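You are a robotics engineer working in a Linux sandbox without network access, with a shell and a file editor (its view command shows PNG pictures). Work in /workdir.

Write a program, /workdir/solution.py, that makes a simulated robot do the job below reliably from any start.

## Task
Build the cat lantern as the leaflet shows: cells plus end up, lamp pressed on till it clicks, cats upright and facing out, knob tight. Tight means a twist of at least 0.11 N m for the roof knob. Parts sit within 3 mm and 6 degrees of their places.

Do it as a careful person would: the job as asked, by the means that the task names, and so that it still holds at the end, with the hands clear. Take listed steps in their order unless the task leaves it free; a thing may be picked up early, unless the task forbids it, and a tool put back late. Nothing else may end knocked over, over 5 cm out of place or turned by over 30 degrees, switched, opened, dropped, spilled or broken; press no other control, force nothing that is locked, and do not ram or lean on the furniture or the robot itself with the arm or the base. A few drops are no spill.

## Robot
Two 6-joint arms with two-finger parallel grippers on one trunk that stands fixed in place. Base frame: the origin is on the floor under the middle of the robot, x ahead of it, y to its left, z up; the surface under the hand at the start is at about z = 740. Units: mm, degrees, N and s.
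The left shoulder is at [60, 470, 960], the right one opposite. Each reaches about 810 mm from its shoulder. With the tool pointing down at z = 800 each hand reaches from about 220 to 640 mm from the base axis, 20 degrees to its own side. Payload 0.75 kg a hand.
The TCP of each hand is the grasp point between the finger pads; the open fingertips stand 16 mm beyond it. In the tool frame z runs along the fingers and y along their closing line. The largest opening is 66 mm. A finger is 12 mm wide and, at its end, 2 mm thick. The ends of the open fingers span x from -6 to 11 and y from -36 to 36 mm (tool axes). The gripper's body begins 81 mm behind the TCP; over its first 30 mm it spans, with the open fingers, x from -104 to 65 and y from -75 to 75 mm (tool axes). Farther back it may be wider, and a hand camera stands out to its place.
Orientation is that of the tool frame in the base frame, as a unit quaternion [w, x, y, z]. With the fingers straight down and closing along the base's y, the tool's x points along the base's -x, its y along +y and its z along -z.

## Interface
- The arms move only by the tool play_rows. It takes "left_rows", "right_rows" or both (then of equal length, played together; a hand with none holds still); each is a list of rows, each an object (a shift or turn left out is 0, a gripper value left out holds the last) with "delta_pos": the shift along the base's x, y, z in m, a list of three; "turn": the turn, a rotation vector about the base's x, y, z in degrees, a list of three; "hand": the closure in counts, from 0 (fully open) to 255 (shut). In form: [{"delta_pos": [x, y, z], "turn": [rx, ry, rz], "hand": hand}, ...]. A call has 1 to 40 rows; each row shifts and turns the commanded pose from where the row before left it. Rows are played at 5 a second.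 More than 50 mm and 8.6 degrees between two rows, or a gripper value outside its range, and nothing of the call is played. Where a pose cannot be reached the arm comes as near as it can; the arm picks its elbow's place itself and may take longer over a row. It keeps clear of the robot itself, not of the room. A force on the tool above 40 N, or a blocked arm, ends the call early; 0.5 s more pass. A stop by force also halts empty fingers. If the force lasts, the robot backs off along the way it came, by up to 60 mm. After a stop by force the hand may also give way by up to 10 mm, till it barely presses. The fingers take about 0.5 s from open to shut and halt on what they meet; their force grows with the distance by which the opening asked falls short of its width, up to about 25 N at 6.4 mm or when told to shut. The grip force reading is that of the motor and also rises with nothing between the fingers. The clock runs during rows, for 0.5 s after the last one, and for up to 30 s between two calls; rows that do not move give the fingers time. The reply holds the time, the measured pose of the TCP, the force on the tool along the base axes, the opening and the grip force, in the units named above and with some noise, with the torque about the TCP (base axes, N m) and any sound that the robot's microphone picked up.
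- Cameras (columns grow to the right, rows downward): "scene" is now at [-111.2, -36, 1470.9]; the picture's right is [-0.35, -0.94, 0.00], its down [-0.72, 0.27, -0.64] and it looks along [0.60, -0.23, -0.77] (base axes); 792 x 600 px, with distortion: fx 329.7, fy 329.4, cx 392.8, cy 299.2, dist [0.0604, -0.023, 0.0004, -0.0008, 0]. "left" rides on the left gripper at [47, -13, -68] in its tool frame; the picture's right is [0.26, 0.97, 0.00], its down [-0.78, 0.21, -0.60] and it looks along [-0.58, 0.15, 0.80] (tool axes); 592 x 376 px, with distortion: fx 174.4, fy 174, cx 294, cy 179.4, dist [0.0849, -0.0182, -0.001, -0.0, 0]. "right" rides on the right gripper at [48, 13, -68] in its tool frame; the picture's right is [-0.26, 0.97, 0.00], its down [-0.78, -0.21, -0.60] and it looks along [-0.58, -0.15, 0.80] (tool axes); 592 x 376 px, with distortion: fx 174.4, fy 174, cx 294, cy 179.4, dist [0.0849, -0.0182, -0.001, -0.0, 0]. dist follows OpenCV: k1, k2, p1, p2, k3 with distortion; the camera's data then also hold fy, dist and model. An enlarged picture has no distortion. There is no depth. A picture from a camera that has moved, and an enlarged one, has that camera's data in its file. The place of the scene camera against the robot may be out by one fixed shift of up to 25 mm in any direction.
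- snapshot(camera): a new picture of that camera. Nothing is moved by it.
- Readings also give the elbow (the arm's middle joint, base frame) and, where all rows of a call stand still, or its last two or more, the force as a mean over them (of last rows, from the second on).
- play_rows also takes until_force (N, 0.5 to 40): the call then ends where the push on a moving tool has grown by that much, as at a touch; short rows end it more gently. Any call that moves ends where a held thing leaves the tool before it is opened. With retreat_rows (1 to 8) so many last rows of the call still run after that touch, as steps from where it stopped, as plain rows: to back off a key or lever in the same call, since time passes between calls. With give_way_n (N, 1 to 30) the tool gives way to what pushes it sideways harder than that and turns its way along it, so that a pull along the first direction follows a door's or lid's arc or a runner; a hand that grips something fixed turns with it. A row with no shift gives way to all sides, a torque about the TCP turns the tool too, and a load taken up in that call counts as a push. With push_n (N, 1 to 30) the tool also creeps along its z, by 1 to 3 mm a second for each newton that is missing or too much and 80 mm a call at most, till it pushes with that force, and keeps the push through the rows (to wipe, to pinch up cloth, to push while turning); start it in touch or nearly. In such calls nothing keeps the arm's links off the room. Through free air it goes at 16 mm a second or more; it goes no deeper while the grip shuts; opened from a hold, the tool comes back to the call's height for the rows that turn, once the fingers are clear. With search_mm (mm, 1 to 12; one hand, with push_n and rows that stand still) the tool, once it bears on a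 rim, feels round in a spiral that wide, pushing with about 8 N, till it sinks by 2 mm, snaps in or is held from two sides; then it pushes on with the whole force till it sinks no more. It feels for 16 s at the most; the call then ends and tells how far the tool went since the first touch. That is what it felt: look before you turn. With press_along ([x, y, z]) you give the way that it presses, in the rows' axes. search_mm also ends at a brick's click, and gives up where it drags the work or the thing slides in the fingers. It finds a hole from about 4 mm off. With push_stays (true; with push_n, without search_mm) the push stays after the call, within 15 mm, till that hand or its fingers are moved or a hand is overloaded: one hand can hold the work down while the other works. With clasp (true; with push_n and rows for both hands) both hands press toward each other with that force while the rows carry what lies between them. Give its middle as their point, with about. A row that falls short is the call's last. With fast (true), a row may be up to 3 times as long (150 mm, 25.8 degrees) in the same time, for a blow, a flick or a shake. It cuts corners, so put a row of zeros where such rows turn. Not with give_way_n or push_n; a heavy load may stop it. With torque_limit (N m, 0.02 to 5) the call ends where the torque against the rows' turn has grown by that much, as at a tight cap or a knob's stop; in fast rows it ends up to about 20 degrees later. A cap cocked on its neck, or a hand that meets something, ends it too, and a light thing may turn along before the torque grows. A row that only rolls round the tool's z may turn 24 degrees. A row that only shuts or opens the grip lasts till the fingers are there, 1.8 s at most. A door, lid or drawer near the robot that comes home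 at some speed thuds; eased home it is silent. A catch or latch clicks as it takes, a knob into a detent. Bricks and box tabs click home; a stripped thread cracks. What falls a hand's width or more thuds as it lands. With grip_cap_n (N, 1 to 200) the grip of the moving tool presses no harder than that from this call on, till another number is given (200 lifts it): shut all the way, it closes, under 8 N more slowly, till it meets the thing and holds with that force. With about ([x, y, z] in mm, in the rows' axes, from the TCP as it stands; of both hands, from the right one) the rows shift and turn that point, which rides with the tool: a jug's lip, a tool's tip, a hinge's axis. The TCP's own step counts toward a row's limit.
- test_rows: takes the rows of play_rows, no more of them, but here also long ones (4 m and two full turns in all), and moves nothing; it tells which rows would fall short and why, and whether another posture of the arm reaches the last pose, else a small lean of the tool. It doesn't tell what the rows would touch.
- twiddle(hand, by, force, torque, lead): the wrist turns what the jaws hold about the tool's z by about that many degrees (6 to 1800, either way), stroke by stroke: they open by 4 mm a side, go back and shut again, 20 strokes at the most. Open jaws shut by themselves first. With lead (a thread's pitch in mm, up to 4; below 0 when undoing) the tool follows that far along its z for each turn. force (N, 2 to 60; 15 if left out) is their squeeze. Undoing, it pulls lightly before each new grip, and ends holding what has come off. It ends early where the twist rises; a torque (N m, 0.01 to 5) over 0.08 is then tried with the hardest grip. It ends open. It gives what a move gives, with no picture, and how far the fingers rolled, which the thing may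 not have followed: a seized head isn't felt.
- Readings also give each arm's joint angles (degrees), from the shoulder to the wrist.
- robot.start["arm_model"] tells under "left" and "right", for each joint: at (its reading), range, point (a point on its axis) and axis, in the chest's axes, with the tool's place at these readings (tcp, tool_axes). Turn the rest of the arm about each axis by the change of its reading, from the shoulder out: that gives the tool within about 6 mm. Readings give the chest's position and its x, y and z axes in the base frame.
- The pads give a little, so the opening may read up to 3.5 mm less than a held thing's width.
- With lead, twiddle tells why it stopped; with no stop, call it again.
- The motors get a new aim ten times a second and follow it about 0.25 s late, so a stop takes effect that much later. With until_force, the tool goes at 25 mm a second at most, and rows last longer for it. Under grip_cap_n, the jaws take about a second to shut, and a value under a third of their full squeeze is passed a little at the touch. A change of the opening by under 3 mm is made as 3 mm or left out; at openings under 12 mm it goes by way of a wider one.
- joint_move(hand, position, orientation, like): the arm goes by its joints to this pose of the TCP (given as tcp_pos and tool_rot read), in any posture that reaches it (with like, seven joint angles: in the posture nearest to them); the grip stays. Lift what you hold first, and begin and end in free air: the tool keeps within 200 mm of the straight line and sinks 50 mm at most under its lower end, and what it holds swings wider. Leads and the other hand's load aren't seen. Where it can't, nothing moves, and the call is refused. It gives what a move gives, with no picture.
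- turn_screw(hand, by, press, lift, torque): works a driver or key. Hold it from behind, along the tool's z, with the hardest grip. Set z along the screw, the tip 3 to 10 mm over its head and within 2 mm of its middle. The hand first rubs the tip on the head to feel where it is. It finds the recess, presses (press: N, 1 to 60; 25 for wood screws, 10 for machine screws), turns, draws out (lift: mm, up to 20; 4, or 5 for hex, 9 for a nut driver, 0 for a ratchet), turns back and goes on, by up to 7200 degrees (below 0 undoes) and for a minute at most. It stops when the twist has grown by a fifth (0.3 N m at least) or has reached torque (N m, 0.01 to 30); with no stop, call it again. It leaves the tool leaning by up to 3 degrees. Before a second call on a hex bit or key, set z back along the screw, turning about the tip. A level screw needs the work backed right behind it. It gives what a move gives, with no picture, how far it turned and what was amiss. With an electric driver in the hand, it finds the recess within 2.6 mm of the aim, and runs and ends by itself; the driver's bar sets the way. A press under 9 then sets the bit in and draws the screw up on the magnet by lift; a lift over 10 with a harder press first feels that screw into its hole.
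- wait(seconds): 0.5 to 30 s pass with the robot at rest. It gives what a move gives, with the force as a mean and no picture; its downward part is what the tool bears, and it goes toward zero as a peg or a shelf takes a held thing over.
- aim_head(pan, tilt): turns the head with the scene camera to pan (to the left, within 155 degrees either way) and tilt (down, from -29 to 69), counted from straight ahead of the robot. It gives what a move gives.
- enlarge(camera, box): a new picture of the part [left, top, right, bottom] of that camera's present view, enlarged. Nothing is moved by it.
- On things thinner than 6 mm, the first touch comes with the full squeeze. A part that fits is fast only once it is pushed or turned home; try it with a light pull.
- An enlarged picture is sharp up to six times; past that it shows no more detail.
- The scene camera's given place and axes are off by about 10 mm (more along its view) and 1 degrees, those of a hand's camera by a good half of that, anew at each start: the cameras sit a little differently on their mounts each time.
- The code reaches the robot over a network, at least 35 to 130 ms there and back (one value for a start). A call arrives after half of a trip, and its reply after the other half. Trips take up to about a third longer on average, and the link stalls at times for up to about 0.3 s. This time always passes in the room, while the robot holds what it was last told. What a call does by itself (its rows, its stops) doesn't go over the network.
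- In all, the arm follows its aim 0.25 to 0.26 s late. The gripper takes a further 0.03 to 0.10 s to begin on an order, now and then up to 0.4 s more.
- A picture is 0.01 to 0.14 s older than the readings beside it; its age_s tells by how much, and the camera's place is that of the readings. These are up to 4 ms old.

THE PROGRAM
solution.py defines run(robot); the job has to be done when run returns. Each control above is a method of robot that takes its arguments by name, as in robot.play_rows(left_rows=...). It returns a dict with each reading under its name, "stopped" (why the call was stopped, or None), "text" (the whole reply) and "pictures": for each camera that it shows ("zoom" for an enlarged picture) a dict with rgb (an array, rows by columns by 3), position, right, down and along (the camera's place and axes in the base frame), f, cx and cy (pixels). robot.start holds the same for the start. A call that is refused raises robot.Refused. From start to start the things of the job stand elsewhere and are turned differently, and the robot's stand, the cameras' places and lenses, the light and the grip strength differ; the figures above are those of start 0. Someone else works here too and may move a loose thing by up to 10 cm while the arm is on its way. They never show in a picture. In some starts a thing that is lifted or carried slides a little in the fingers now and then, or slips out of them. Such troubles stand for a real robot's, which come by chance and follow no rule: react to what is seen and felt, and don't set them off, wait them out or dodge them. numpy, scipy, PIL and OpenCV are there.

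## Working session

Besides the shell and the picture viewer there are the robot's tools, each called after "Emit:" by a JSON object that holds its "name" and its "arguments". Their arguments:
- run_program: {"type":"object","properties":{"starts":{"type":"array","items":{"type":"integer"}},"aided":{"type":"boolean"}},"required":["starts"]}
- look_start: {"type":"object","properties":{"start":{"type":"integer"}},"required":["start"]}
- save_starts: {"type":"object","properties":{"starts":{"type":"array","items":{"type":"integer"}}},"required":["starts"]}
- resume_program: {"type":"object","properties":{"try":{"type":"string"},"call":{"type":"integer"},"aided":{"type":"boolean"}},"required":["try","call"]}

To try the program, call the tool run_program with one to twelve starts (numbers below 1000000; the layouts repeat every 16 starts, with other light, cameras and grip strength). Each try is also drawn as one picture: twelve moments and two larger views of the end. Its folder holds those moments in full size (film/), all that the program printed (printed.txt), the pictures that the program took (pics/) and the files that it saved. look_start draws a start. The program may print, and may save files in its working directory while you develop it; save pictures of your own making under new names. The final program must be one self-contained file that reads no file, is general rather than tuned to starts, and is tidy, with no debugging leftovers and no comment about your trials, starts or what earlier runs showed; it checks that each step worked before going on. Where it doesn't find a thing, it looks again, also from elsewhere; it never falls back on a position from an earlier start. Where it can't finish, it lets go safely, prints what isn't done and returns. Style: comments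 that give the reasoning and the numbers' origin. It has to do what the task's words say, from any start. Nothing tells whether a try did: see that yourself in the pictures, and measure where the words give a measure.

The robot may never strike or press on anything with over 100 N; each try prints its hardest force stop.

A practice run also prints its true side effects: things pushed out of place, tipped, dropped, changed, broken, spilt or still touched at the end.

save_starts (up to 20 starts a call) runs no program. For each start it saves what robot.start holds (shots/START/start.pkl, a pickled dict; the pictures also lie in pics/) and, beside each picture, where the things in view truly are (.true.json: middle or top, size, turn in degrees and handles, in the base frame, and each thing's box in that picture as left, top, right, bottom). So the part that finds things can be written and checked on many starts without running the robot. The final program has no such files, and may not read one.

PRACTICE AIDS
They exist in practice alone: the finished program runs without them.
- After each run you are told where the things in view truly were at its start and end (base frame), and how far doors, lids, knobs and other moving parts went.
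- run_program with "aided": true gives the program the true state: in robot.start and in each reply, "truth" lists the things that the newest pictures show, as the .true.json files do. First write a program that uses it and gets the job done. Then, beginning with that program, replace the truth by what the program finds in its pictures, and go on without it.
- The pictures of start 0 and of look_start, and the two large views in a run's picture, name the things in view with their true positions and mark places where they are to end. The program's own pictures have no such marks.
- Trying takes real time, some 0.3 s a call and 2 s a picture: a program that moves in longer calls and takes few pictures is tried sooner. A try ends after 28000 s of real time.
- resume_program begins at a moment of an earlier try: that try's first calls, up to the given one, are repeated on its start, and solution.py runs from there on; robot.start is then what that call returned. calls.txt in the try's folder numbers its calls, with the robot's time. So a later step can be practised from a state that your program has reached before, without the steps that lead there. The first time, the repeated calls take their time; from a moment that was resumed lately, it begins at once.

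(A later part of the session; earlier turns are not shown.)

View /workdir/pics/a.png

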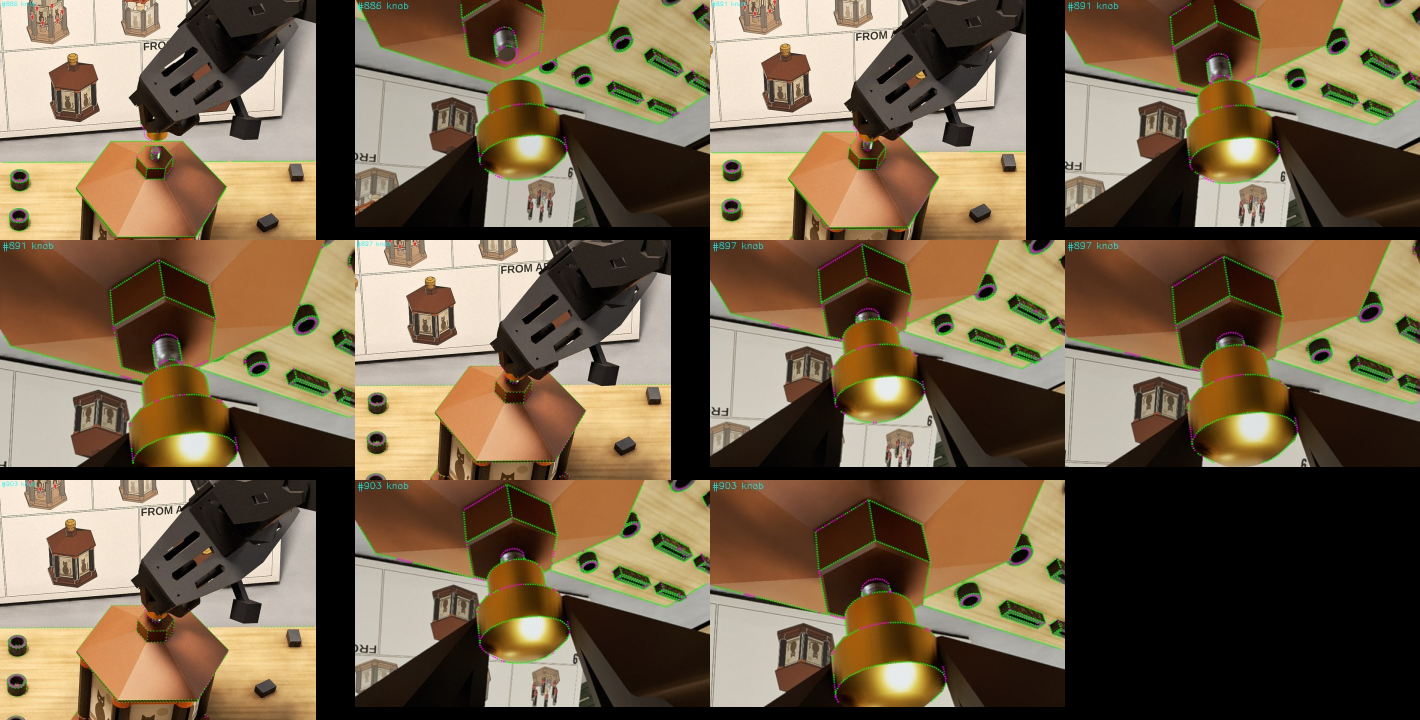

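```bash
cd /workdir && ls && wc -l src/* && cat src/70_building.py
```

```text
build.py
dev
keep
lg.sh
mont.py
old
ov.py
pics
rep.py
runs
shots
show_truth.py
solution.py
src
start0
   160 src/10_geometry.py
    66 src/20_shapes.py
    25 src/25_gripper.py
   274 src/30_vision.py
    64 src/35_plan_view.py
    63 src/40_arm.py
   217 src/45_hand.py
    63 src/50_room.py
    80 src/52_parts.py
   186 src/55_finding.py
   319 src/60_bench.py
   240 src/65_planning.py
   409 src/70_building.py
  2166 total
# ---------------------------------------------------------------- building

class Lost(Trouble):
    """A part is not where it was thought to be."""

    def __init__(self, part):
        super().__init__(f'the {part.kind.name} is not where it was')
        self.part = part


def doubt_in_hand(part, shift, angle):
    """A held part's covariance.  Between the pads it can slide, and swing about their closing line."""
    J = transfer(pose(-PINCH) @ part.T)
    return J @ spread((shift, 0.6, shift), (0.8, angle, 2)) @ J.T


def guided(seat, bearers, height):
    """A seat, shifted and turned as far as its guides stand off their own seats at a height over it."""
    if not bearers:
        return seat
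    meant = np.concatenate([around([*b.seat[:2, 3], seat[2, 3] + height], (3, 3, 0)) for b in bearers])
    found = np.concatenate([carry(b.T @ inv(b.seat), points) for b, points in zip(bearers, meant.reshape(-1, 8, 3))])
    a, b = ((points - points.mean(0)) @ [1, 1j, 0] for points in (meant, found))
    yaw = np.angle((b * a.conj()).sum()) / RAD
    return pose(found.mean(0) * [1, 1, 0]) @ at(yaw=yaw) @ pose(-meant.mean(0) * [1, 1, 0]) @ seat


def nearest_turn(part, seat):
    """The seat, turned as the part's shape allows to where the part is."""
    return min(seat @ part.kind.turns, key=lambda T: norm(T[:3, 0] - part.T[:3, 0]))


def sits(part, seat):
    """Whether a part is at its seat, within the task's 3 mm and 6 degrees."""
    kind, seat = part.kind, nearest_turn(part, seat)
    miss = change_of(seat, part.T)
    heights = (carry(part.T, part.points) - carry(seat, part.points))[:, 2] - kind.proud / 2
    # A cell shows little of its ends, so its height is measured less well.
    return (norm(miss[:2]) < 2.5 and norm(miss[3:5]) < 5 and (abs(miss[5]) < 6 or kind.folds == 24)
            and np.abs(heights).max() < 3 + kind.proud / 2 + (kind is CELLS))


class Builder:
    """Takes the parts one by one to their seats, and checks each move by sight and touch."""

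    def __init__(self, robot):
        self.bench = Bench(robot)
        self.undone = [kind.name for kind, seats in STEPS for _ in seats]

    def holder(self, part):
        """The arm whose fingers still hold a part.  The pads give by up to 3.5 mm, on the thin panels by 1.2."""
        return next((arm for arm in self.bench.arms
                     if part.parent is arm.tool and arm.width > max(part.width - 5, 0.8)), None)

    def check_held(self, part):
        if self.holder(part) is None:
            raise Lost(part)

    def measure_held(self, arm, part, bearers=(), focus=None):
        self.check_held(part)
        first = part.T
        for shift, angle in ((1.3, 3), (4, 12)):
            part.T, part.cov = first, doubt_in_hand(part, shift, angle)
            if self.bench.measure(arm, part, bearers, focus) > 0.42:
                return
        part.T = first
        raise Trouble(f'the {part.kind.name} cannot be made out in the hand')

    def take(self, arm, part, grip, width, most=200):
        """With the open hand BACK mm from a part: measures it, reaches for it and shuts the fingers.

        Returns the part's pose in the tool's frame.
        """
        first, cov = part.T, part.cov
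        if self.bench.measure(arm, part) < 0.42:
            part.T, part.cov = first, 9 * cov
            if self.bench.measure(arm, part) < 0.42:
                part.T = first
                raise Lost(part)
        for _ in range(2):
            miss = change_of(arm.tool.T, part.place() @ grip @ at(z=-BACK))
            if norm(miss[:2]) > 2.5 or norm(miss[3:]) > 4:
                arm.slide(part.place() @ grip @ at(z=-BACK))
                part.cov = cov
                self.bench.measure(arm, part)
        goal = part.place() @ grip
        for back in (14, 0, 0, 0, 0, 0):
            stopped = arm.slide(goal @ at(z=-back), 8, free=back > 0)['stopped']
            miss = change_of(goal, arm.tool.T)
            #dbg dbg('  reached',back,miss,arm.force)
            if stopped or norm(miss[:3]) < 1.4:
                break
        if norm(miss[:3]) < 3:
            arm.grip(0, most)
            #dbg dbg('gripped',part.kind.name,arm.width,change_of(goal,arm.tool.T),arm.force)
            if max(width - 4, 0.8) < arm.width < width + 1.5:
                # The pads centre the part and square it to themselves.
                return inv(nudged(grip, miss * [1, 0, 1, 0, 1, 0]))
            arm.grip(opened(width))
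        arm.slide(goal @ at(z=-BACK), free=False)
        raise Trouble(f'the fingers did not get hold of the {part.kind.name}')

    def come_near(self, arm, T, width):
        """Brings an arm's open hand BACK mm from a tool pose, with the other arm out of the way."""
        self.bench.rest(self.bench.other(arm))
        arm.grip(opened(width))
        self.bench.travel(arm, arm.joints(T @ at(z=-BACK)))

    def pick(self, part, arm, grip, width):
        self.come_near(arm, part.T @ grip, width)
        part.cov = doubt_at(part, (2, 2, 0.7), (1.5, 1.5, 3))
        held = self.take(arm, part, grip, width)
        rise = headroom(part.kind, part.T, self.bench.room([part]))
        part.parent, part.T, part.width, part.astray = arm.tool, held, width, True
        arm.slide(shifted(arm.tool.T, Z * rise), 7)
        self.check_held(part)

    def let_go(self, arm, part):
        arm.grip(opened(part.width))
        part.attach(None)
        arm.slide(arm.tool.T @ at(z=-BACK), 8, free=False)

    def hand_over(self, giver, part, meeting, grip, width):
        bench, taker = self.bench, self.bench.other(giver)
        bench.rest(taker)
        bench.travel(giver, giver.joints(meeting))
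        self.measure_held(giver, part)
        taker.grip(opened(width))
        bench.travel(taker, taker.joints(part.place() @ grip @ at(z=-BACK)))
        part.cov = doubt_at(part, 1.5, 0.7)
        held = self.take(taker, part, grip, width)
        giver.grip(opened(part.width))
        part.parent, part.T, part.width = taker.tool, held, width
        giver.slide(giver.tool.T @ at(z=-BACK - 20), 10)
        self.measure_held(taker, part)
        bench.rest(giver)

    def set_down(self, arm, part, spot):
        """Stands a held part on the board, pressing lightly so that it surely bears there."""
        self.bench.travel(arm, arm.joints(shifted(spot, Z * 25) @ inv(part.T)))
        self.measure_held(arm, part)
        arm.slide(shifted(spot, Z * 5) @ inv(part.T), 6)
        arm.slide(shifted(spot, -Z) @ inv(part.T), 2, free=False, push=1)
        #dbg dbg('SET DOWN',part.kind.name,change_of(spot,part.place()),arm.force)
        self.let_go(arm, part)
        part.T = at(*part.T[:2, 3], 0, bearing(part.T[:3, 0]))

    def guides(self, kind, seat):
        """The seated parts that guide a part to this seat."""
        found = [p for p in self.bench.parts if p.kind is kind.bearer and norm((p.seat - seat)[:2, 3]) < kind.shape.radius]
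        for part in found:
            part.cov = spread(0.3, (0.8, 0.8, 1)) if part.kind is POSTS else spread((1, 1, 0.5), (0.5, 0.5, 1))
        return found

    def lower(self, arm, part, seat, drop):
        """Brings a held part over its seat and lets it down, feeling and looking whether it goes in."""
        bench, kind = self.bench, part.kind

        def aim(height):
            return shifted(guided(seat, self.guides(kind, seat), height), Z * height)

        def sink(height, pace, push=0):
            """Goes toward a height over the seat; returns the height that the part has reached."""
            free = min(height, part.place()[2, 3] - seat[2, 3]) > kind.entry + 2
            arm.slide(aim(height) @ inv(part.T), pace, free, push)
            self.check_held(part)
            #dbg dbg('  down',height,push,(part.place()-aim(height))[:3,3],arm.force)
            return (part.place() - seat)[2, 3]

        def in_line(slack):
            """Looks at the part's lower end, and tells whether it is within slack mm of its way down."""
            lowest = carry(part.place(), part.points[part.points[:, 2] < 8])
            self.measure_held(arm, part, self.guides(kind, seat), np.r_[lowest, around(carry(seat, Z * kind.entry), 16)])
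            miss = change_of(aim((part.place() - seat)[2, 3]), part.place())
            #dbg dbg('  line',miss,(part.place()-seat)[2,3])
            return norm(miss[:2]) < slack and norm(miss[3:]) < 4

        rise = max(headroom(kind, seat, bench.room()), kind.entry + 8) + 6
        bench.travel(arm, arm.joints(aim(rise) @ inv(part.T)))
        self.measure_held(arm, part, self.guides(kind, seat))
        for _ in range(8):
            sink(kind.entry + 5, 6)
            if in_line(2.5):
                # Each move strays by half a millimetre, so a few light pushes also feel round for the way in.
                if any(sink(kind.caught + 0.5 - k, 2, push) < kind.caught for k, push in enumerate((0, 2, 3, 4))):
                    if in_line(1.8):
                        break
                #dbg dbg('BLOCKED',kind.name)
                bench.follow_board()
        else:
            sink(rise, 6)
            raise Trouble(f'the {kind.name} does not go into its seat')
        bottom = kind.proud + drop
        for height in np.linspace(kind.caught, bottom, int((kind.caught - bottom) / 18) + 2)[1:]:
            if sink(height, 4) > height + 6:
                return
        for push in () if drop else (2, 5):
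            if sink(bottom - 1, 2, push) < bottom + 1:
                return

    def check_seated(self, arm, part, seat, height):
        """Measures a part that was let go: first as if it sat right, this high over its seat, then as if it did not."""
        self.bench.follow_board()
        for shift, rise, angle in ((0.6, 1, 1), (2, 8, 5)):
            part.T = shifted(guided(seat, self.guides(part.kind, seat), 0), Z * (height + rise - 1))
            part.cov = spread((shift, shift, rise), angle)
            if self.bench.measure(arm, part) > 0.42:
                break
        else:
            part.T = seat
            raise Lost(part)
        #dbg dbg('SEATED',part.kind.name,change_of(seat,part.T))
        if not sits(part, seat):
            raise Trouble(f'the {part.kind.name} does not sit right')

    def bring(self, part, ways):
        """Takes a held part to its seat, or to a spot on the way; by the other hand where that is better."""
        bench, kind = self.bench, part.kind
        for more in (1, 0, 0, 0):
            self.check_held(part)
            arm, grip = self.holder(part), inv(part.T)
            direct, (_, k, d) = best_of(place_efforts(arm, bench.room(), kind, ways.seat, grip[None], part.width))
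            relayed, stop = best_of(ways.relay(arm, grip[None], part.width))
            passing = ways.meeting(arm, grip, part.width, more) if min(direct, relayed) > PASSING else (np.inf,)
            #dbg dbg('bring',arm.side,direct,kind.drops[d],relayed,passing[0])
            if passing[0] < min(direct, relayed):
                self.hand_over(arm, part, *passing[1:])
            elif relayed < direct:
                return self.set_down(arm, part, ways.spots[stop[0]] @ kind.turns[stop[2]])
            elif np.isfinite(direct):
                seat = ways.seat @ kind.turns[k]
                self.lower(arm, part, seat, kind.drops[d])
                if kind is KNOBS:
                    # It hangs loosely on the stud's end till the thread has taken it.
                    self.turn_knob(arm, part, seat, -1)
                self.let_go(arm, part)
                return self.check_seated(arm, part, seat, kind.proud)
            else:
                break
        raise Trouble(f'no hand can bring the {kind.name} to its place')

    def clicked(self):
        return any(word in sound for arm in self.bench.arms for sound in arm.sounds for word in ('snap', 'click'))

    def snap_lamp(self, lamp, seat):
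        """Presses ever harder on the lamp's disc, with a fingertip on each side of its boss, till it clicks."""
        bench = self.bench
        # The disc is 8.9 mm thick, and the tips stand 16 mm beyond the TCP.
        turns = np.array([pointing(azimuth, tilt, roll - azimuth) for tilt in (0, 2, 4, 7, 11)
                          for azimuth in range(0, 360, 30 if tilt else 360) for roll in range(0, 360, 15)])
        poses = pose(carry(lamp.T, Z * 8.9) - turns @ [PINCH[0], 0, 16], turns)
        costs = np.array([effort(arm, bench.room([lamp]), poses, 16, [(0, 0, True), (0, BACK, True)]) for arm in bench.arms])
        cost, (a, k) = best_of(costs + angle_between(turns[..., 2], -Z) / 2)
        if np.isinf(cost):
            raise Trouble('no hand reaches the lamp from above')
        arm, before = bench.arms[a], lamp.T
        #dbg dbg('UPON',arm.side,cost,angle_between(poses[k,:3,2],-Z))
        self.come_near(arm, poses[k], 16)
        lamp.cov = spread((0.7, 0.7, 1.5), 1)
        bench.measure(arm, lamp)
        touch = shifted(poses[k], (lamp.T - before)[:3, 3])
        arm.slide(touch @ at(z=-14), 8)
        arm.slide(touch, 4, free=False)
        # Push fits take up to 45 N.
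        for force in range(16, 49, 4):
            stopped = arm.follow([arm.joints(touch @ at(z=1))] * 4, False, force)['stopped']
            #dbg dbg('  press',force,change_of(touch,arm.tool.T)[:3],arm.force,arm.sounds)
            if stopped or self.clicked():
                break
        arm.slide(touch @ at(z=-BACK), 8, free=False)
        self.check_seated(arm, lamp, seat, 0)
        if not self.clicked() and (force < 36 or (lamp.T - seat)[2, 3] > LAMPS.proud / 3):
            raise Trouble('the lamp does not click home')

    def turn_knob(self, arm, knob, seat, way):
        """Turns the held knob by one stroke; returns whether it is tight."""
        path = stroke(arm, knob.place()[:3, 3], arm.tool.T, way)
        # The twist rises only where the knob meets the roof; a light push keeps it on its thread.
        stopped = len(path) and arm.follow(path, False, 2, torque_limit=0.1 if way < 0 else 0.5)['stopped']
        #dbg dbg('STROKE',arm.side,len(path)*8,knob.place()[:3,3],arm.twist,arm.force,stopped)
        if way > 0 or not (stopped or (knob.place() - seat)[2, 3] < 1.2):
            return False
        arm.grip(0)
        # The twist grows by up to 0.1 N m a degree.  The wrist's friction adds up to 0.1 N m to its
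        # reading, so 0.27 is safely over the 0.11 that is asked.
        for _ in range(15):
            arm.send([pose(arm.sent[:3, 3], about(2, -1) @ arm.sent[:3, :3])])
            #dbg dbg('  twist',arm.twist)
            if arm.twist > 0.27:
                return True
        return False

    def tighten_knob(self, knob, seat):
        """Screws the knob down, stroke by stroke: some six turns."""
        bench, way, knob.width = self.bench, -1, KNOBS.widths[0]
        for _ in range(40):
            knob.T, knob.cov = at(*knob.T[:3, 3]), spread((0.7, 0.7, 1), 0.5)
            arm, grip = best_stroke(bench, knob, way)
            self.come_near(arm, knob.T @ grip, knob.width)
            # At 12 N the pads slip on the knob at about 0.2 N m, which spares the thread.
            knob.T, knob.parent = self.take(arm, knob, grip, knob.width, 12 if way < 0 else 200), arm.tool
            tight = self.turn_knob(arm, knob, seat, way)
            self.let_go(arm, knob)
            if tight:
                self.check_seated(arm, knob, seat, (knob.T - seat)[2, 3])
                if (knob.T - seat)[2, 3] < 2.5:
                    return
            # If it is tight but high, it has gone on askew and is backed off by a stroke.
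            way = 1 if tight else -1
        raise Trouble('the knob does not get tight')

    def recover(self, trouble):
        """Readies another try, in other postures.  Returns a part that has slipped or been moved, if any."""
        #dbg dbg('TROUBLE',trouble)
        bench = self.bench
        for arm in bench.arms:
            if arm.goal is not None and norm(arm.goal - bench.rest_joints(arm)) > 0:
                arm.shunned.append(arm.goal)
        for part in bench.parts:
            if not self.holder(part) and (part.parent or isinstance(trouble, Lost) and part is trouble.part):
                part.attach(None)
                bench.parts.remove(part)
                return part
        return None

    def advance(self, ordered):
        """Takes a part a stage nearer to the first of these seats; returns whether it is there and fast."""
        bench, kind, seat = self.bench, ordered[0].kind, ordered[0].seat
        astray = [p for p in bench.parts if p.kind is kind and p.astray]
        for part in astray:
            if part.parent is None and sits(part, seat):
                if kind is LAMPS and not self.clicked():
                    self.snap_lamp(part, seat)
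                if kind is KNOBS:
                    self.tighten_knob(part, seat)
                part.seat, part.astray = nearest_turn(part, seat), False
                return True
        ways = Ways(bench, kind, seat, bench.room(astray), parking(bench, kind) if kind.stands else [])
        part = next((p for p in astray if p.parent), None)
        if part is None:
            part, *how = choose(bench, [ways] + ordered[1:])
            #dbg dbg('CHOSE',kind.name,part.middle(),how[0].side,'tilt',angle_between(how[1][:3,2],-Z),carry(how[1],PINCH))
            self.pick(part, *how)
        self.bring(part, ways)
        return False

    def fill(self, ordered):
        """Puts a part in the first of these seats.  What has slipped or been moved is sought anew."""
        kind, lost, reason = ordered[0].kind, None, None
        #dbg mark(self.bench)
        for _ in range(12):
            try:
                if lost:
                    fallen_in = Part(kind, shifted(ordered[0].seat, Z * kind.proud))
                    self.bench.search([kind], [lost, fallen_in])[0].astray, lost = True, None
                if self.advance(ordered):
                    return
            except Trouble as trouble:
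                lost, reason = self.recover(trouble) or lost, trouble
        raise reason or Trouble(f'a {kind.name} does not get to its seat')

    def survey(self):
        bench = self.bench
        bench.find_board()
        for arm in bench.arms:
            bench.calibrate(arm)
            bench.rest(arm)
        bench.search([CELLS, CELLS, CELLS, LAMPS, DIFFUSERS, ROOFS, KNOBS])

    def build(self):
        bench = self.bench
        self.survey()
        for kind, seats in STEPS:
            #dbg seats=[s for s in seats if kind not in SKIP and not any(p.seat is not None and p.kind is kind and norm((p.seat-s)[:3,3])<1 for p in bench.parts)]
            #dbg if not seats: continue
            ordered = in_order(bench, kind, seats)
            while ordered:
                self.fill(ordered)
                ordered.pop(0)
                self.undone.remove(kind.name)
                for arm in bench.arms:
                    arm.shunned.clear()

    def withdraw(self):
        """Sets down what is still held, on a free spot if that can be reached, and clears the hands."""
        bench = self.bench
        for arm in bench.arms:
            for part in [p for p in bench.parts if self.holder(p) is arm]:
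                spots = np.array([spot @ at(yaw=yaw) for spot in parking(bench, part.kind) for yaw in range(0, 360, 15)]).reshape(-1, 4, 4)
                cost, k = best_of(effort(arm, bench.room(), spots @ inv(part.T), part.width, letting_down(25, 0)))
                with suppress(Trouble):
                    if np.isfinite(cost):
                        self.set_down(arm, part, spots[k])
                if part.parent:
                    self.let_go(arm, part)
        for arm in bench.arms:
            with suppress(Trouble):
                bench.rest(arm)


def run(robot):
    builder = Builder(robot)
    try:
        builder.build()
        print('The lantern is built.')
    except (Trouble, robot.Refused) as trouble:
        #dbg dbg('GAVE UP',trouble)
        print(f'Stopped: {trouble}.  Not done:', ', '.join(builder.undone))
    builder.withdraw()
```

```bash
cd /workdir; free -m; ls runs
```

```text
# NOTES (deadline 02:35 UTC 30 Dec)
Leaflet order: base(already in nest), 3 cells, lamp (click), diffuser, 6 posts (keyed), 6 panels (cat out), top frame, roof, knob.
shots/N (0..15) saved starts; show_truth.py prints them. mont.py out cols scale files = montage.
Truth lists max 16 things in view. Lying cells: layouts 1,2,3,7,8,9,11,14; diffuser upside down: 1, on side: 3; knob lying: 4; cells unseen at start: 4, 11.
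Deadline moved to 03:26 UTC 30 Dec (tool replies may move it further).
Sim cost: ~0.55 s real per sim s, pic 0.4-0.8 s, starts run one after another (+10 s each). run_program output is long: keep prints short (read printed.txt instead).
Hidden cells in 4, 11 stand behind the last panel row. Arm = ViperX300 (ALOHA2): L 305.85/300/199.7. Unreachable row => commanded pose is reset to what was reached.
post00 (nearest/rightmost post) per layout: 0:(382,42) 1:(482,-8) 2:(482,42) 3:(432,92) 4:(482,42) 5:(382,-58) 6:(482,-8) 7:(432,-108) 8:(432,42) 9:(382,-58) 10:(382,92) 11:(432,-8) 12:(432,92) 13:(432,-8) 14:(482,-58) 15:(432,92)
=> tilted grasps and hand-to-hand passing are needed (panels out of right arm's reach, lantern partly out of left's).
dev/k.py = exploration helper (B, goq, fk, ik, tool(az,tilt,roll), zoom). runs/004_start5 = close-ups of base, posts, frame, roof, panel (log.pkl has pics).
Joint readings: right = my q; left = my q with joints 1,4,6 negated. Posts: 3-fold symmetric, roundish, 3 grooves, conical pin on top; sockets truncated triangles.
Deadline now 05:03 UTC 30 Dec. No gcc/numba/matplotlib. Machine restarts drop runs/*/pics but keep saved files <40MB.
Plan: src/*.py concatenated by build.py into solution.py. World frame = lantern base centre on board top. Model-based edge fitting (meshes), online arm calibration.
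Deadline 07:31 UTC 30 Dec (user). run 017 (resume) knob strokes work
run 018 (32..46 subset): 32,39,40,42 BUILT; 36 knob blocked; 7 of 12 'simulator could not run' (died in search step; memory?). 5 parallel = 87 min. used starts 32-37,39,40,42,43,45,46
               total        used        free      shared  buff/cache   available
Mem:            3984         368        3326          13         522        3616
Swap:              0           0           0
002_start0
003_start11
003_start4
004_start5
005_start10
005_start7
006_start10
007_start10
008_start16
008_start17
009_start18
009_start19
009_start20
009_start21
009_start22
009_start23
009_start24
010_start25
010_start26
010_start27
010_start28
010_start29
010_start30
010_start31
011_start21
011_start23
011_start24
011_start26
012_start21
013_start21
013_start23
013_start24
013_start26
014_start21
015_start21
016_start21
017_start21
018_start32
018_start33
018_start34
018_start35
018_start36
018_start37
018_start39
018_start40
018_start42
018_start43
018_start45
018_start46
```

```bash
cd /workdir && cat src/10_geometry.py src/20_shapes.py src/25_gripper.py
```

```text
from contextlib import suppress

import cv2
import numpy as np
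from scipy.optimize import linear_sum_assignment
from scipy.spatial import cKDTree
from scipy.spatial.transform import Rotation

# ---------------------------------------------------------------- poses
# A pose is a 4x4 matrix in mm.  A small change of one is a 6-vector in its own
# axes: a shift in mm, then a turn in degrees.

X, Y, Z = np.eye(3)
RAD = np.pi / 180
norm = np.linalg.norm


def unit(v):
    return v / np.maximum(norm(v, axis=-1, keepdims=True), 1e-12)


def turn(vector):
    """The rotation matrix of a rotation vector in degrees."""
    return cv2.Rodrigues(np.asarray(vector, float) * RAD)[0]


def turn_of(R):
    return Rotation.from_matrix(R[:3, :3]).as_rotvec(degrees=True)


def pose(p=(0, 0, 0), R=np.eye(3)):
    """A pose from a place and axes, or a stack of poses from stacks of them."""
    T = np.zeros(np.broadcast_shapes(np.shape(p)[:-1], R.shape[:-2]) + (4, 4))
    T[..., :3, :3], T[..., :3, 3], T[..., 3, 3] = R, p, 1
    return T


def at(x=0, y=0, z=0, yaw=0):
    return pose((x, y, z), turn(Z * yaw))


def inv(T):
    R = np.swapaxes(T[..., :3, :3], -1, -2)
    return pose(-(R @ T[..., :3, 3:])[..., 0], R)


def carry(T, points):
    return np.asarray(points, float) @ T[:3, :3].T + T[:3, 3]


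def nudged(T, change):
    return T @ pose(change[:3], turn(change[3:]))


def change_of(A, B):
    """The change that nudges pose A into pose B."""
    D = inv(A) @ B
    return np.r_[D[:3, 3], turn_of(D)]


def shifted(T, shift):
    return pose(T[..., :3, 3] + shift, T[..., :3, :3])


def spread(shift, angle):
    """The covariance of a pose from its standard deviations in mm and degrees."""
    return np.diag(np.r_[np.ones(3) * shift, np.ones(3) * angle] ** 2)


def transfer(T):
    """The matrix that turns a change of a frame into that of a frame fixed to it at T."""
    A = np.zeros((6, 6))
    A[:3, :3] = A[3:, 3:] = T[:3, :3].T
    A[:3, 3:] = T[:3, :3].T @ np.cross(np.eye(3), T[:3, 3]).T * RAD
    return A


def heading(angle):
    return np.array([np.cos(angle * RAD), np.sin(angle * RAD), 0])


def bearing(v):
    return np.arctan2(v[1], v[0]) / RAD


def wrapped(angle, period=360):
    return (angle + period / 2) % period - period / 2


def angle_between(a, b):
    return np.arccos(np.clip((unit(a) * unit(b)).sum(-1), -1, 1)) / RAD


# ---------------------------------------------------------------- shapes

class Shape:
    """A surface: triangles with their colours, and the edges that may show in a picture."""

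    def __init__(self, triangles, colours, edges, normals, sharp):
        self.triangles, self.colours = triangles, colours
        self.edges, self.normals, self.sharp = edges, normals, sharp
        corners = triangles.reshape(-1, 3)
        self.low, self.high = corners.min(0), corners.max(0)
        self.middle = (self.low + self.high) / 2
        self.radius = norm(corners - self.middle, axis=1).max()

    def moved(self, T):
        return Shape(carry(T, self.triangles), self.colours, carry(T, self.edges),
                     self.normals @ T[:3, :3].T, self.sharp)

    def around(self, count, phase=0):
        return joined(*(self.moved(at(yaw=phase + k * 360 / count)) for k in range(count)))


def joined(*shapes):
    return Shape(*(np.concatenate([getattr(s, name) for s in shapes])
                   for name in ('triangles', 'colours', 'edges', 'normals', 'sharp')))


def loft(layers, colour):
    """The closed surface through outlines given as (corners, z).

    Corners run anticlockwise; layers go up the outside and down into any hollow.
    colour is one RGB value, or one for each band from the bottom cap to the top cap.
    """
    rings = [np.c_[outline, np.full(len(outline), z)] for outline, z in layers]
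    rings = np.array([rings[0] * 0 + rings[0].mean(0), *rings, rings[-1] * 0 + rings[-1].mean(0)])
    ahead = np.roll(rings, -1, axis=1)
    a, b, c, d = rings[:-1], ahead[:-1], ahead[1:], rings[1:]
    normal = unit(np.cross(c - a, d - b))
    paint = np.broadcast_to(np.reshape(colour, (-1, 1, 3)), a.shape).astype(float)
    triangles = np.concatenate([np.stack([a, b, c], 2)[1:], np.stack([a, c, d], 2)[:-1]])
    colours = np.concatenate([paint[1:], paint[:-1]])
    edges = np.concatenate([np.stack([a, b], 2)[1:], np.stack([a, d], 2)[1:-1]]).reshape(-1, 2, 3)
    normals = np.concatenate([np.stack([normal[:-1], normal[1:]], 2),
                              np.stack([np.roll(normal, 1, axis=1), normal], 2)[1:-1]]).reshape(-1, 2, 3)
    # Faces that meet at over 35 degrees, or differ in colour, show their edge from any side.
    sharp = (normals[:, 0] * normals[:, 1]).sum(1) < np.cos(35 * RAD)
    sharp[:paint[1:, :, 0].size] |= (paint[1:] != paint[:-1]).any(2).ravel()
    return Shape(triangles.reshape(-1, 3, 3), colours.reshape(-1, 3), edges, normals, sharp)


def polygon(count, radius, phase=0):
    return radius * np.array([heading(phase + k * 360 / count)[:2] for k in range(count)])


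def slab(x0, x1, y0, y1):
    return np.array([[x1, y1], [x0, y1], [x0, y0], [x1, y0]], float)


def rectangle(x, y):
    return slab(-x / 2, x / 2, -y / 2, y / 2)


def lathe(profile, colour, count=24, phase=0):
    return loft([(polygon(count, r, phase), z) for r, z in profile], colour)


def block(x, y, z0, z1, colour):
    return loft([(rectangle(x, y), z0), (rectangle(x, y), z1)], colour)
# ---------------------------------------------------------------- the kit
# Sizes are measured in enlarged pictures of the parts, to about 0.1 mm.  The board's frame has
# its origin on the board under the middle of the lantern's base, x away from the robot, z up.

BROWN, GREY, BLACK, WOOD = (165, 100, 58), (70, 65, 65), (42, 29, 18), (227, 200, 148)
CREAM, ORANGE, STEEL, WHITE = (188, 159, 120), (235, 180, 85), (195, 190, 185), (215, 210, 202)
BLUE, GOLD, AMBER, YELLOW = (56, 57, 78), (190, 135, 45), (225, 190, 140), (228, 220, 148)

BOARD_X, BOARD_Y, TABLE_Z = 135, 369, -14    # half sizes; the table lies one board's thickness lower
CORNER = 54.0                                # from the lantern's middle to a post
SILL = 20.6                                  # height of the sockets and of the sills between them
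CUP = 15.5                                   # from the middle to a cell's cup
POST_HOLDERS = [(-7.8 + 55 * i, 122 + 50 * j) for i in range(3) for j in range(2)]
PANEL_RACKS = [(-7.8 + 55 * i, 245 + 80 * j) for i in range(3) for j in range(2)]
CELL_RINGS = [(-88, 245 + 45 * i) for i in range(3)]
FRAME_REST = (66, -170, 9)


def triangle(flat, apex):
    """A triangle with cut corners, one of them toward -x, by its sides' distances from the middle."""
    y = (apex - flat / 2) / np.sin(60 * RAD)
    return np.array([turn(Z * 120 * k) @ [flat, side * y, 0] for k in range(3) for side in (-1, 1)])[:, :2]


def rib(bevel):
    """The outline of one of a post's three ribs, which lies toward -x between two grooves."""
    radius, groove = 8.5 - bevel, 1.85 + bevel
    lip = np.arcsin(groove / radius) / RAD
    outer = [radius * heading(a) for a in np.linspace(120 + lip, 240 - lip, 5)]
    return np.array(outer + [turn(Z * 240) @ [3.3, -groove, 0], turn(Z * 120) @ [3.3, groove, 0]])[:, :2]


BASE = joined(
    lathe([(69, 0), (69, 7.1), (68, 8)], BROWN, 6, 30),
    block(6, 42, 8, SILL - 0.1, BROWN).moved(at(CORNER * np.cos(30 * RAD))).around(6),
    loft([(triangle(7.25, 9.25), 8), (triangle(7.25, 9.25), SILL), (triangle(4.95, 6.95), SILL),
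          (triangle(4.05, 6.05), SILL - 1.2), (triangle(4.05, 6.05), 8.5)], BROWN).moved(at(CORNER)).around(6, 30),
    lathe([(9.47, 8), (9.47, 26.5), (8.4, 26.5), (7.45, 25.5), (7.45, 8.5)], BROWN).moved(at(CUP)).around(3),
    lathe([(4, 8), (4, 65.5), (3, 66.6)], STEEL, 16))
BOARD = joined(
    block(2 * BOARD_X, 2 * BOARD_Y, TABLE_Z, 0, WOOD),
    block(8.8, 27.6, 0, 7.6, GREY).moved(at(63.4)).around(3),
    *(lathe([(10.4, 0), (10.4, 12.6), (8.3, 12.6), (8.3, 0.5)], GREY, 16).moved(at(*p)) for p in CELL_RINGS),
    *(lathe([(9.9, 0), (9.9, 12.5), (7.5, 12.5), (7.5, 0.5)], GREY, 16).moved(at(*p)) for p in POST_HOLDERS),
    *(loft([(rectangle(10.6, 54.7), 0), (rectangle(10.6, 54.7), 12), (rectangle(4, 47.7), 12),
            (rectangle(4, 47.7), 0.5)], GREY).moved(at(*p)) for p in PANEL_RACKS))
POST = joined(
    loft([(triangle(3, 5), 0), (triangle(3.9, 5.9), 0.9), (triangle(3.9, 5.9), 11.2)], BLACK),
    loft([(rib(0), 11.2), (rib(0), 83), (rib(0.9), 84)], BLACK).around(3),
    lathe([(3.8, 11.2), (3.8, 84)], BLACK, 6, 30),
    lathe([(2.95, 84), (2.95, 89.3), (1.35, 90.9)], BLACK, 12))
PANEL = block(3, 46.5, 0, 70.7, CREAM)
FRAME = joined(
    block(10, 38.5, 0.8, 7.7, ORANGE).moved(at(CORNER * np.cos(30 * RAD))).around(6),
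    lathe([(3.4, 1.3), (4.7, 0), (9.05, 0), (9.05, 8), (4.7, 8), (3.4, 6.7), (3.4, 1.3)], ORANGE, 16)
    .moved(at(CORNER)).around(6, 30))
CELL = lathe([(6.3, 0), (7, 0.8), (7, 34.2), (7, 48.7), (6.2, 49.5), (2.7, 49.5), (2.7, 50.1)],
             [BLUE] * 3 + [WHITE] * 3 + [STEEL] * 2)
LAMP = lathe([(4.2, 8), (4.2, 1.1), (5.3, 0), (22.75, 0), (22.75, 8.9), (10, 8.9), (10, 18.4), (4.9, 18.6), (4.9, 20.2)],
             [WHITE] * 8 + [YELLOW] * 2, 32)
DIFFUSER = lathe([(10.5, 13.6), (10.5, 1), (11.5, 0), (13.5, 0), (13.5, 13.5), (12.35, 16.2), (3, 17.8)], AMBER, 32)
KNOB = lathe([(4.3, 9), (4.3, 0.8), (5.1, 0), (9.2, 0), (9.2, 9.6), (13.4, 12.4), (13.4, 22.6), (9.6, 25.9), (4, 26.8)], GOLD)
ROOF = joined(
    loft([(slab(38.2, 40.2, -15, 15), 0), (slab(38.2, 41.4, -15, 15), 2), (slab(38.2, 41.4, -15, 15), 6.8)], BROWN).around(6),
    lathe([(68, 6.8), (68, 9.3), (16, 33.9), (16, 47)], BROWN, 6, 30),
    lathe([(3.8, 47), (3.8, 56)], STEEL, 12))
# ---------------------------------------------------------------- the robot and the room
# The hand is measured in the scene camera's pictures and given in the tool's frame.

def box(x0, x1, y0, y1, z0, z1):
    return loft([(slab(x0, x1, y0, y1), z0), (slab(x0, x1, y0, y1), z1)], GREY)


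def finger(way):
    """A finger whose tip touches y = 0, from sections (z, x from, x to, y from, y to)."""
    sections = [(-78, -15, 21, 7, 32), (-56, -27, 25, 7.4, 33), (-42, -22.8, 20, 6, 27.7), (16, -1.6, 8.5, 0, 1.7)]
    return loft([(slab(x0, x1, *sorted((way * y0, way * y1))), z) for z, x0, x1, y0, y1 in sections], GREY)


FINGERS = [finger(1), finger(-1)]
# The rail, the wrist, the housing and its stalk on the back of the hand, and the hand's camera.
PALMS = {side: joined(box(-20, 22, -75, 75, -111, -75), box(-28, 28, -28, 28, -200, -111),
                      box(-106, -55, -23, 23, -142, -92), box(-55, -20, -18, 18, -135, -88),
                      box(34, 66, y - 15, y + 15, -92, -60)) for side, y in (('left', -13), ('right', 13))}
LOWER_ARM = box(-42, 42, -34, 34, -300, 22)
PINCH = np.array([3.4, 0, 11])                   # the middle of the pads, 5 mm behind the tips
DECK = box(-150, 180, -620, 620, 700, 835)       # the plate that the arms stand on, in the robot's frame
# The leaflet leans back by 30.5 degrees behind the board.  The wedge holds it wherever it may stand there.
LEAFLET = loft([(slab(0.59 * z, 0.59 * z + 4, -211, 211), z) for z in np.linspace(0, 262, 19)], WHITE)
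LEAFLET_REST = (180, 35, TABLE_Z + 1)
WEDGE = loft([(slab(z / 2 - 42, 200, -310, 310), z) for z in range(0, 300, 20)], WHITE)
```

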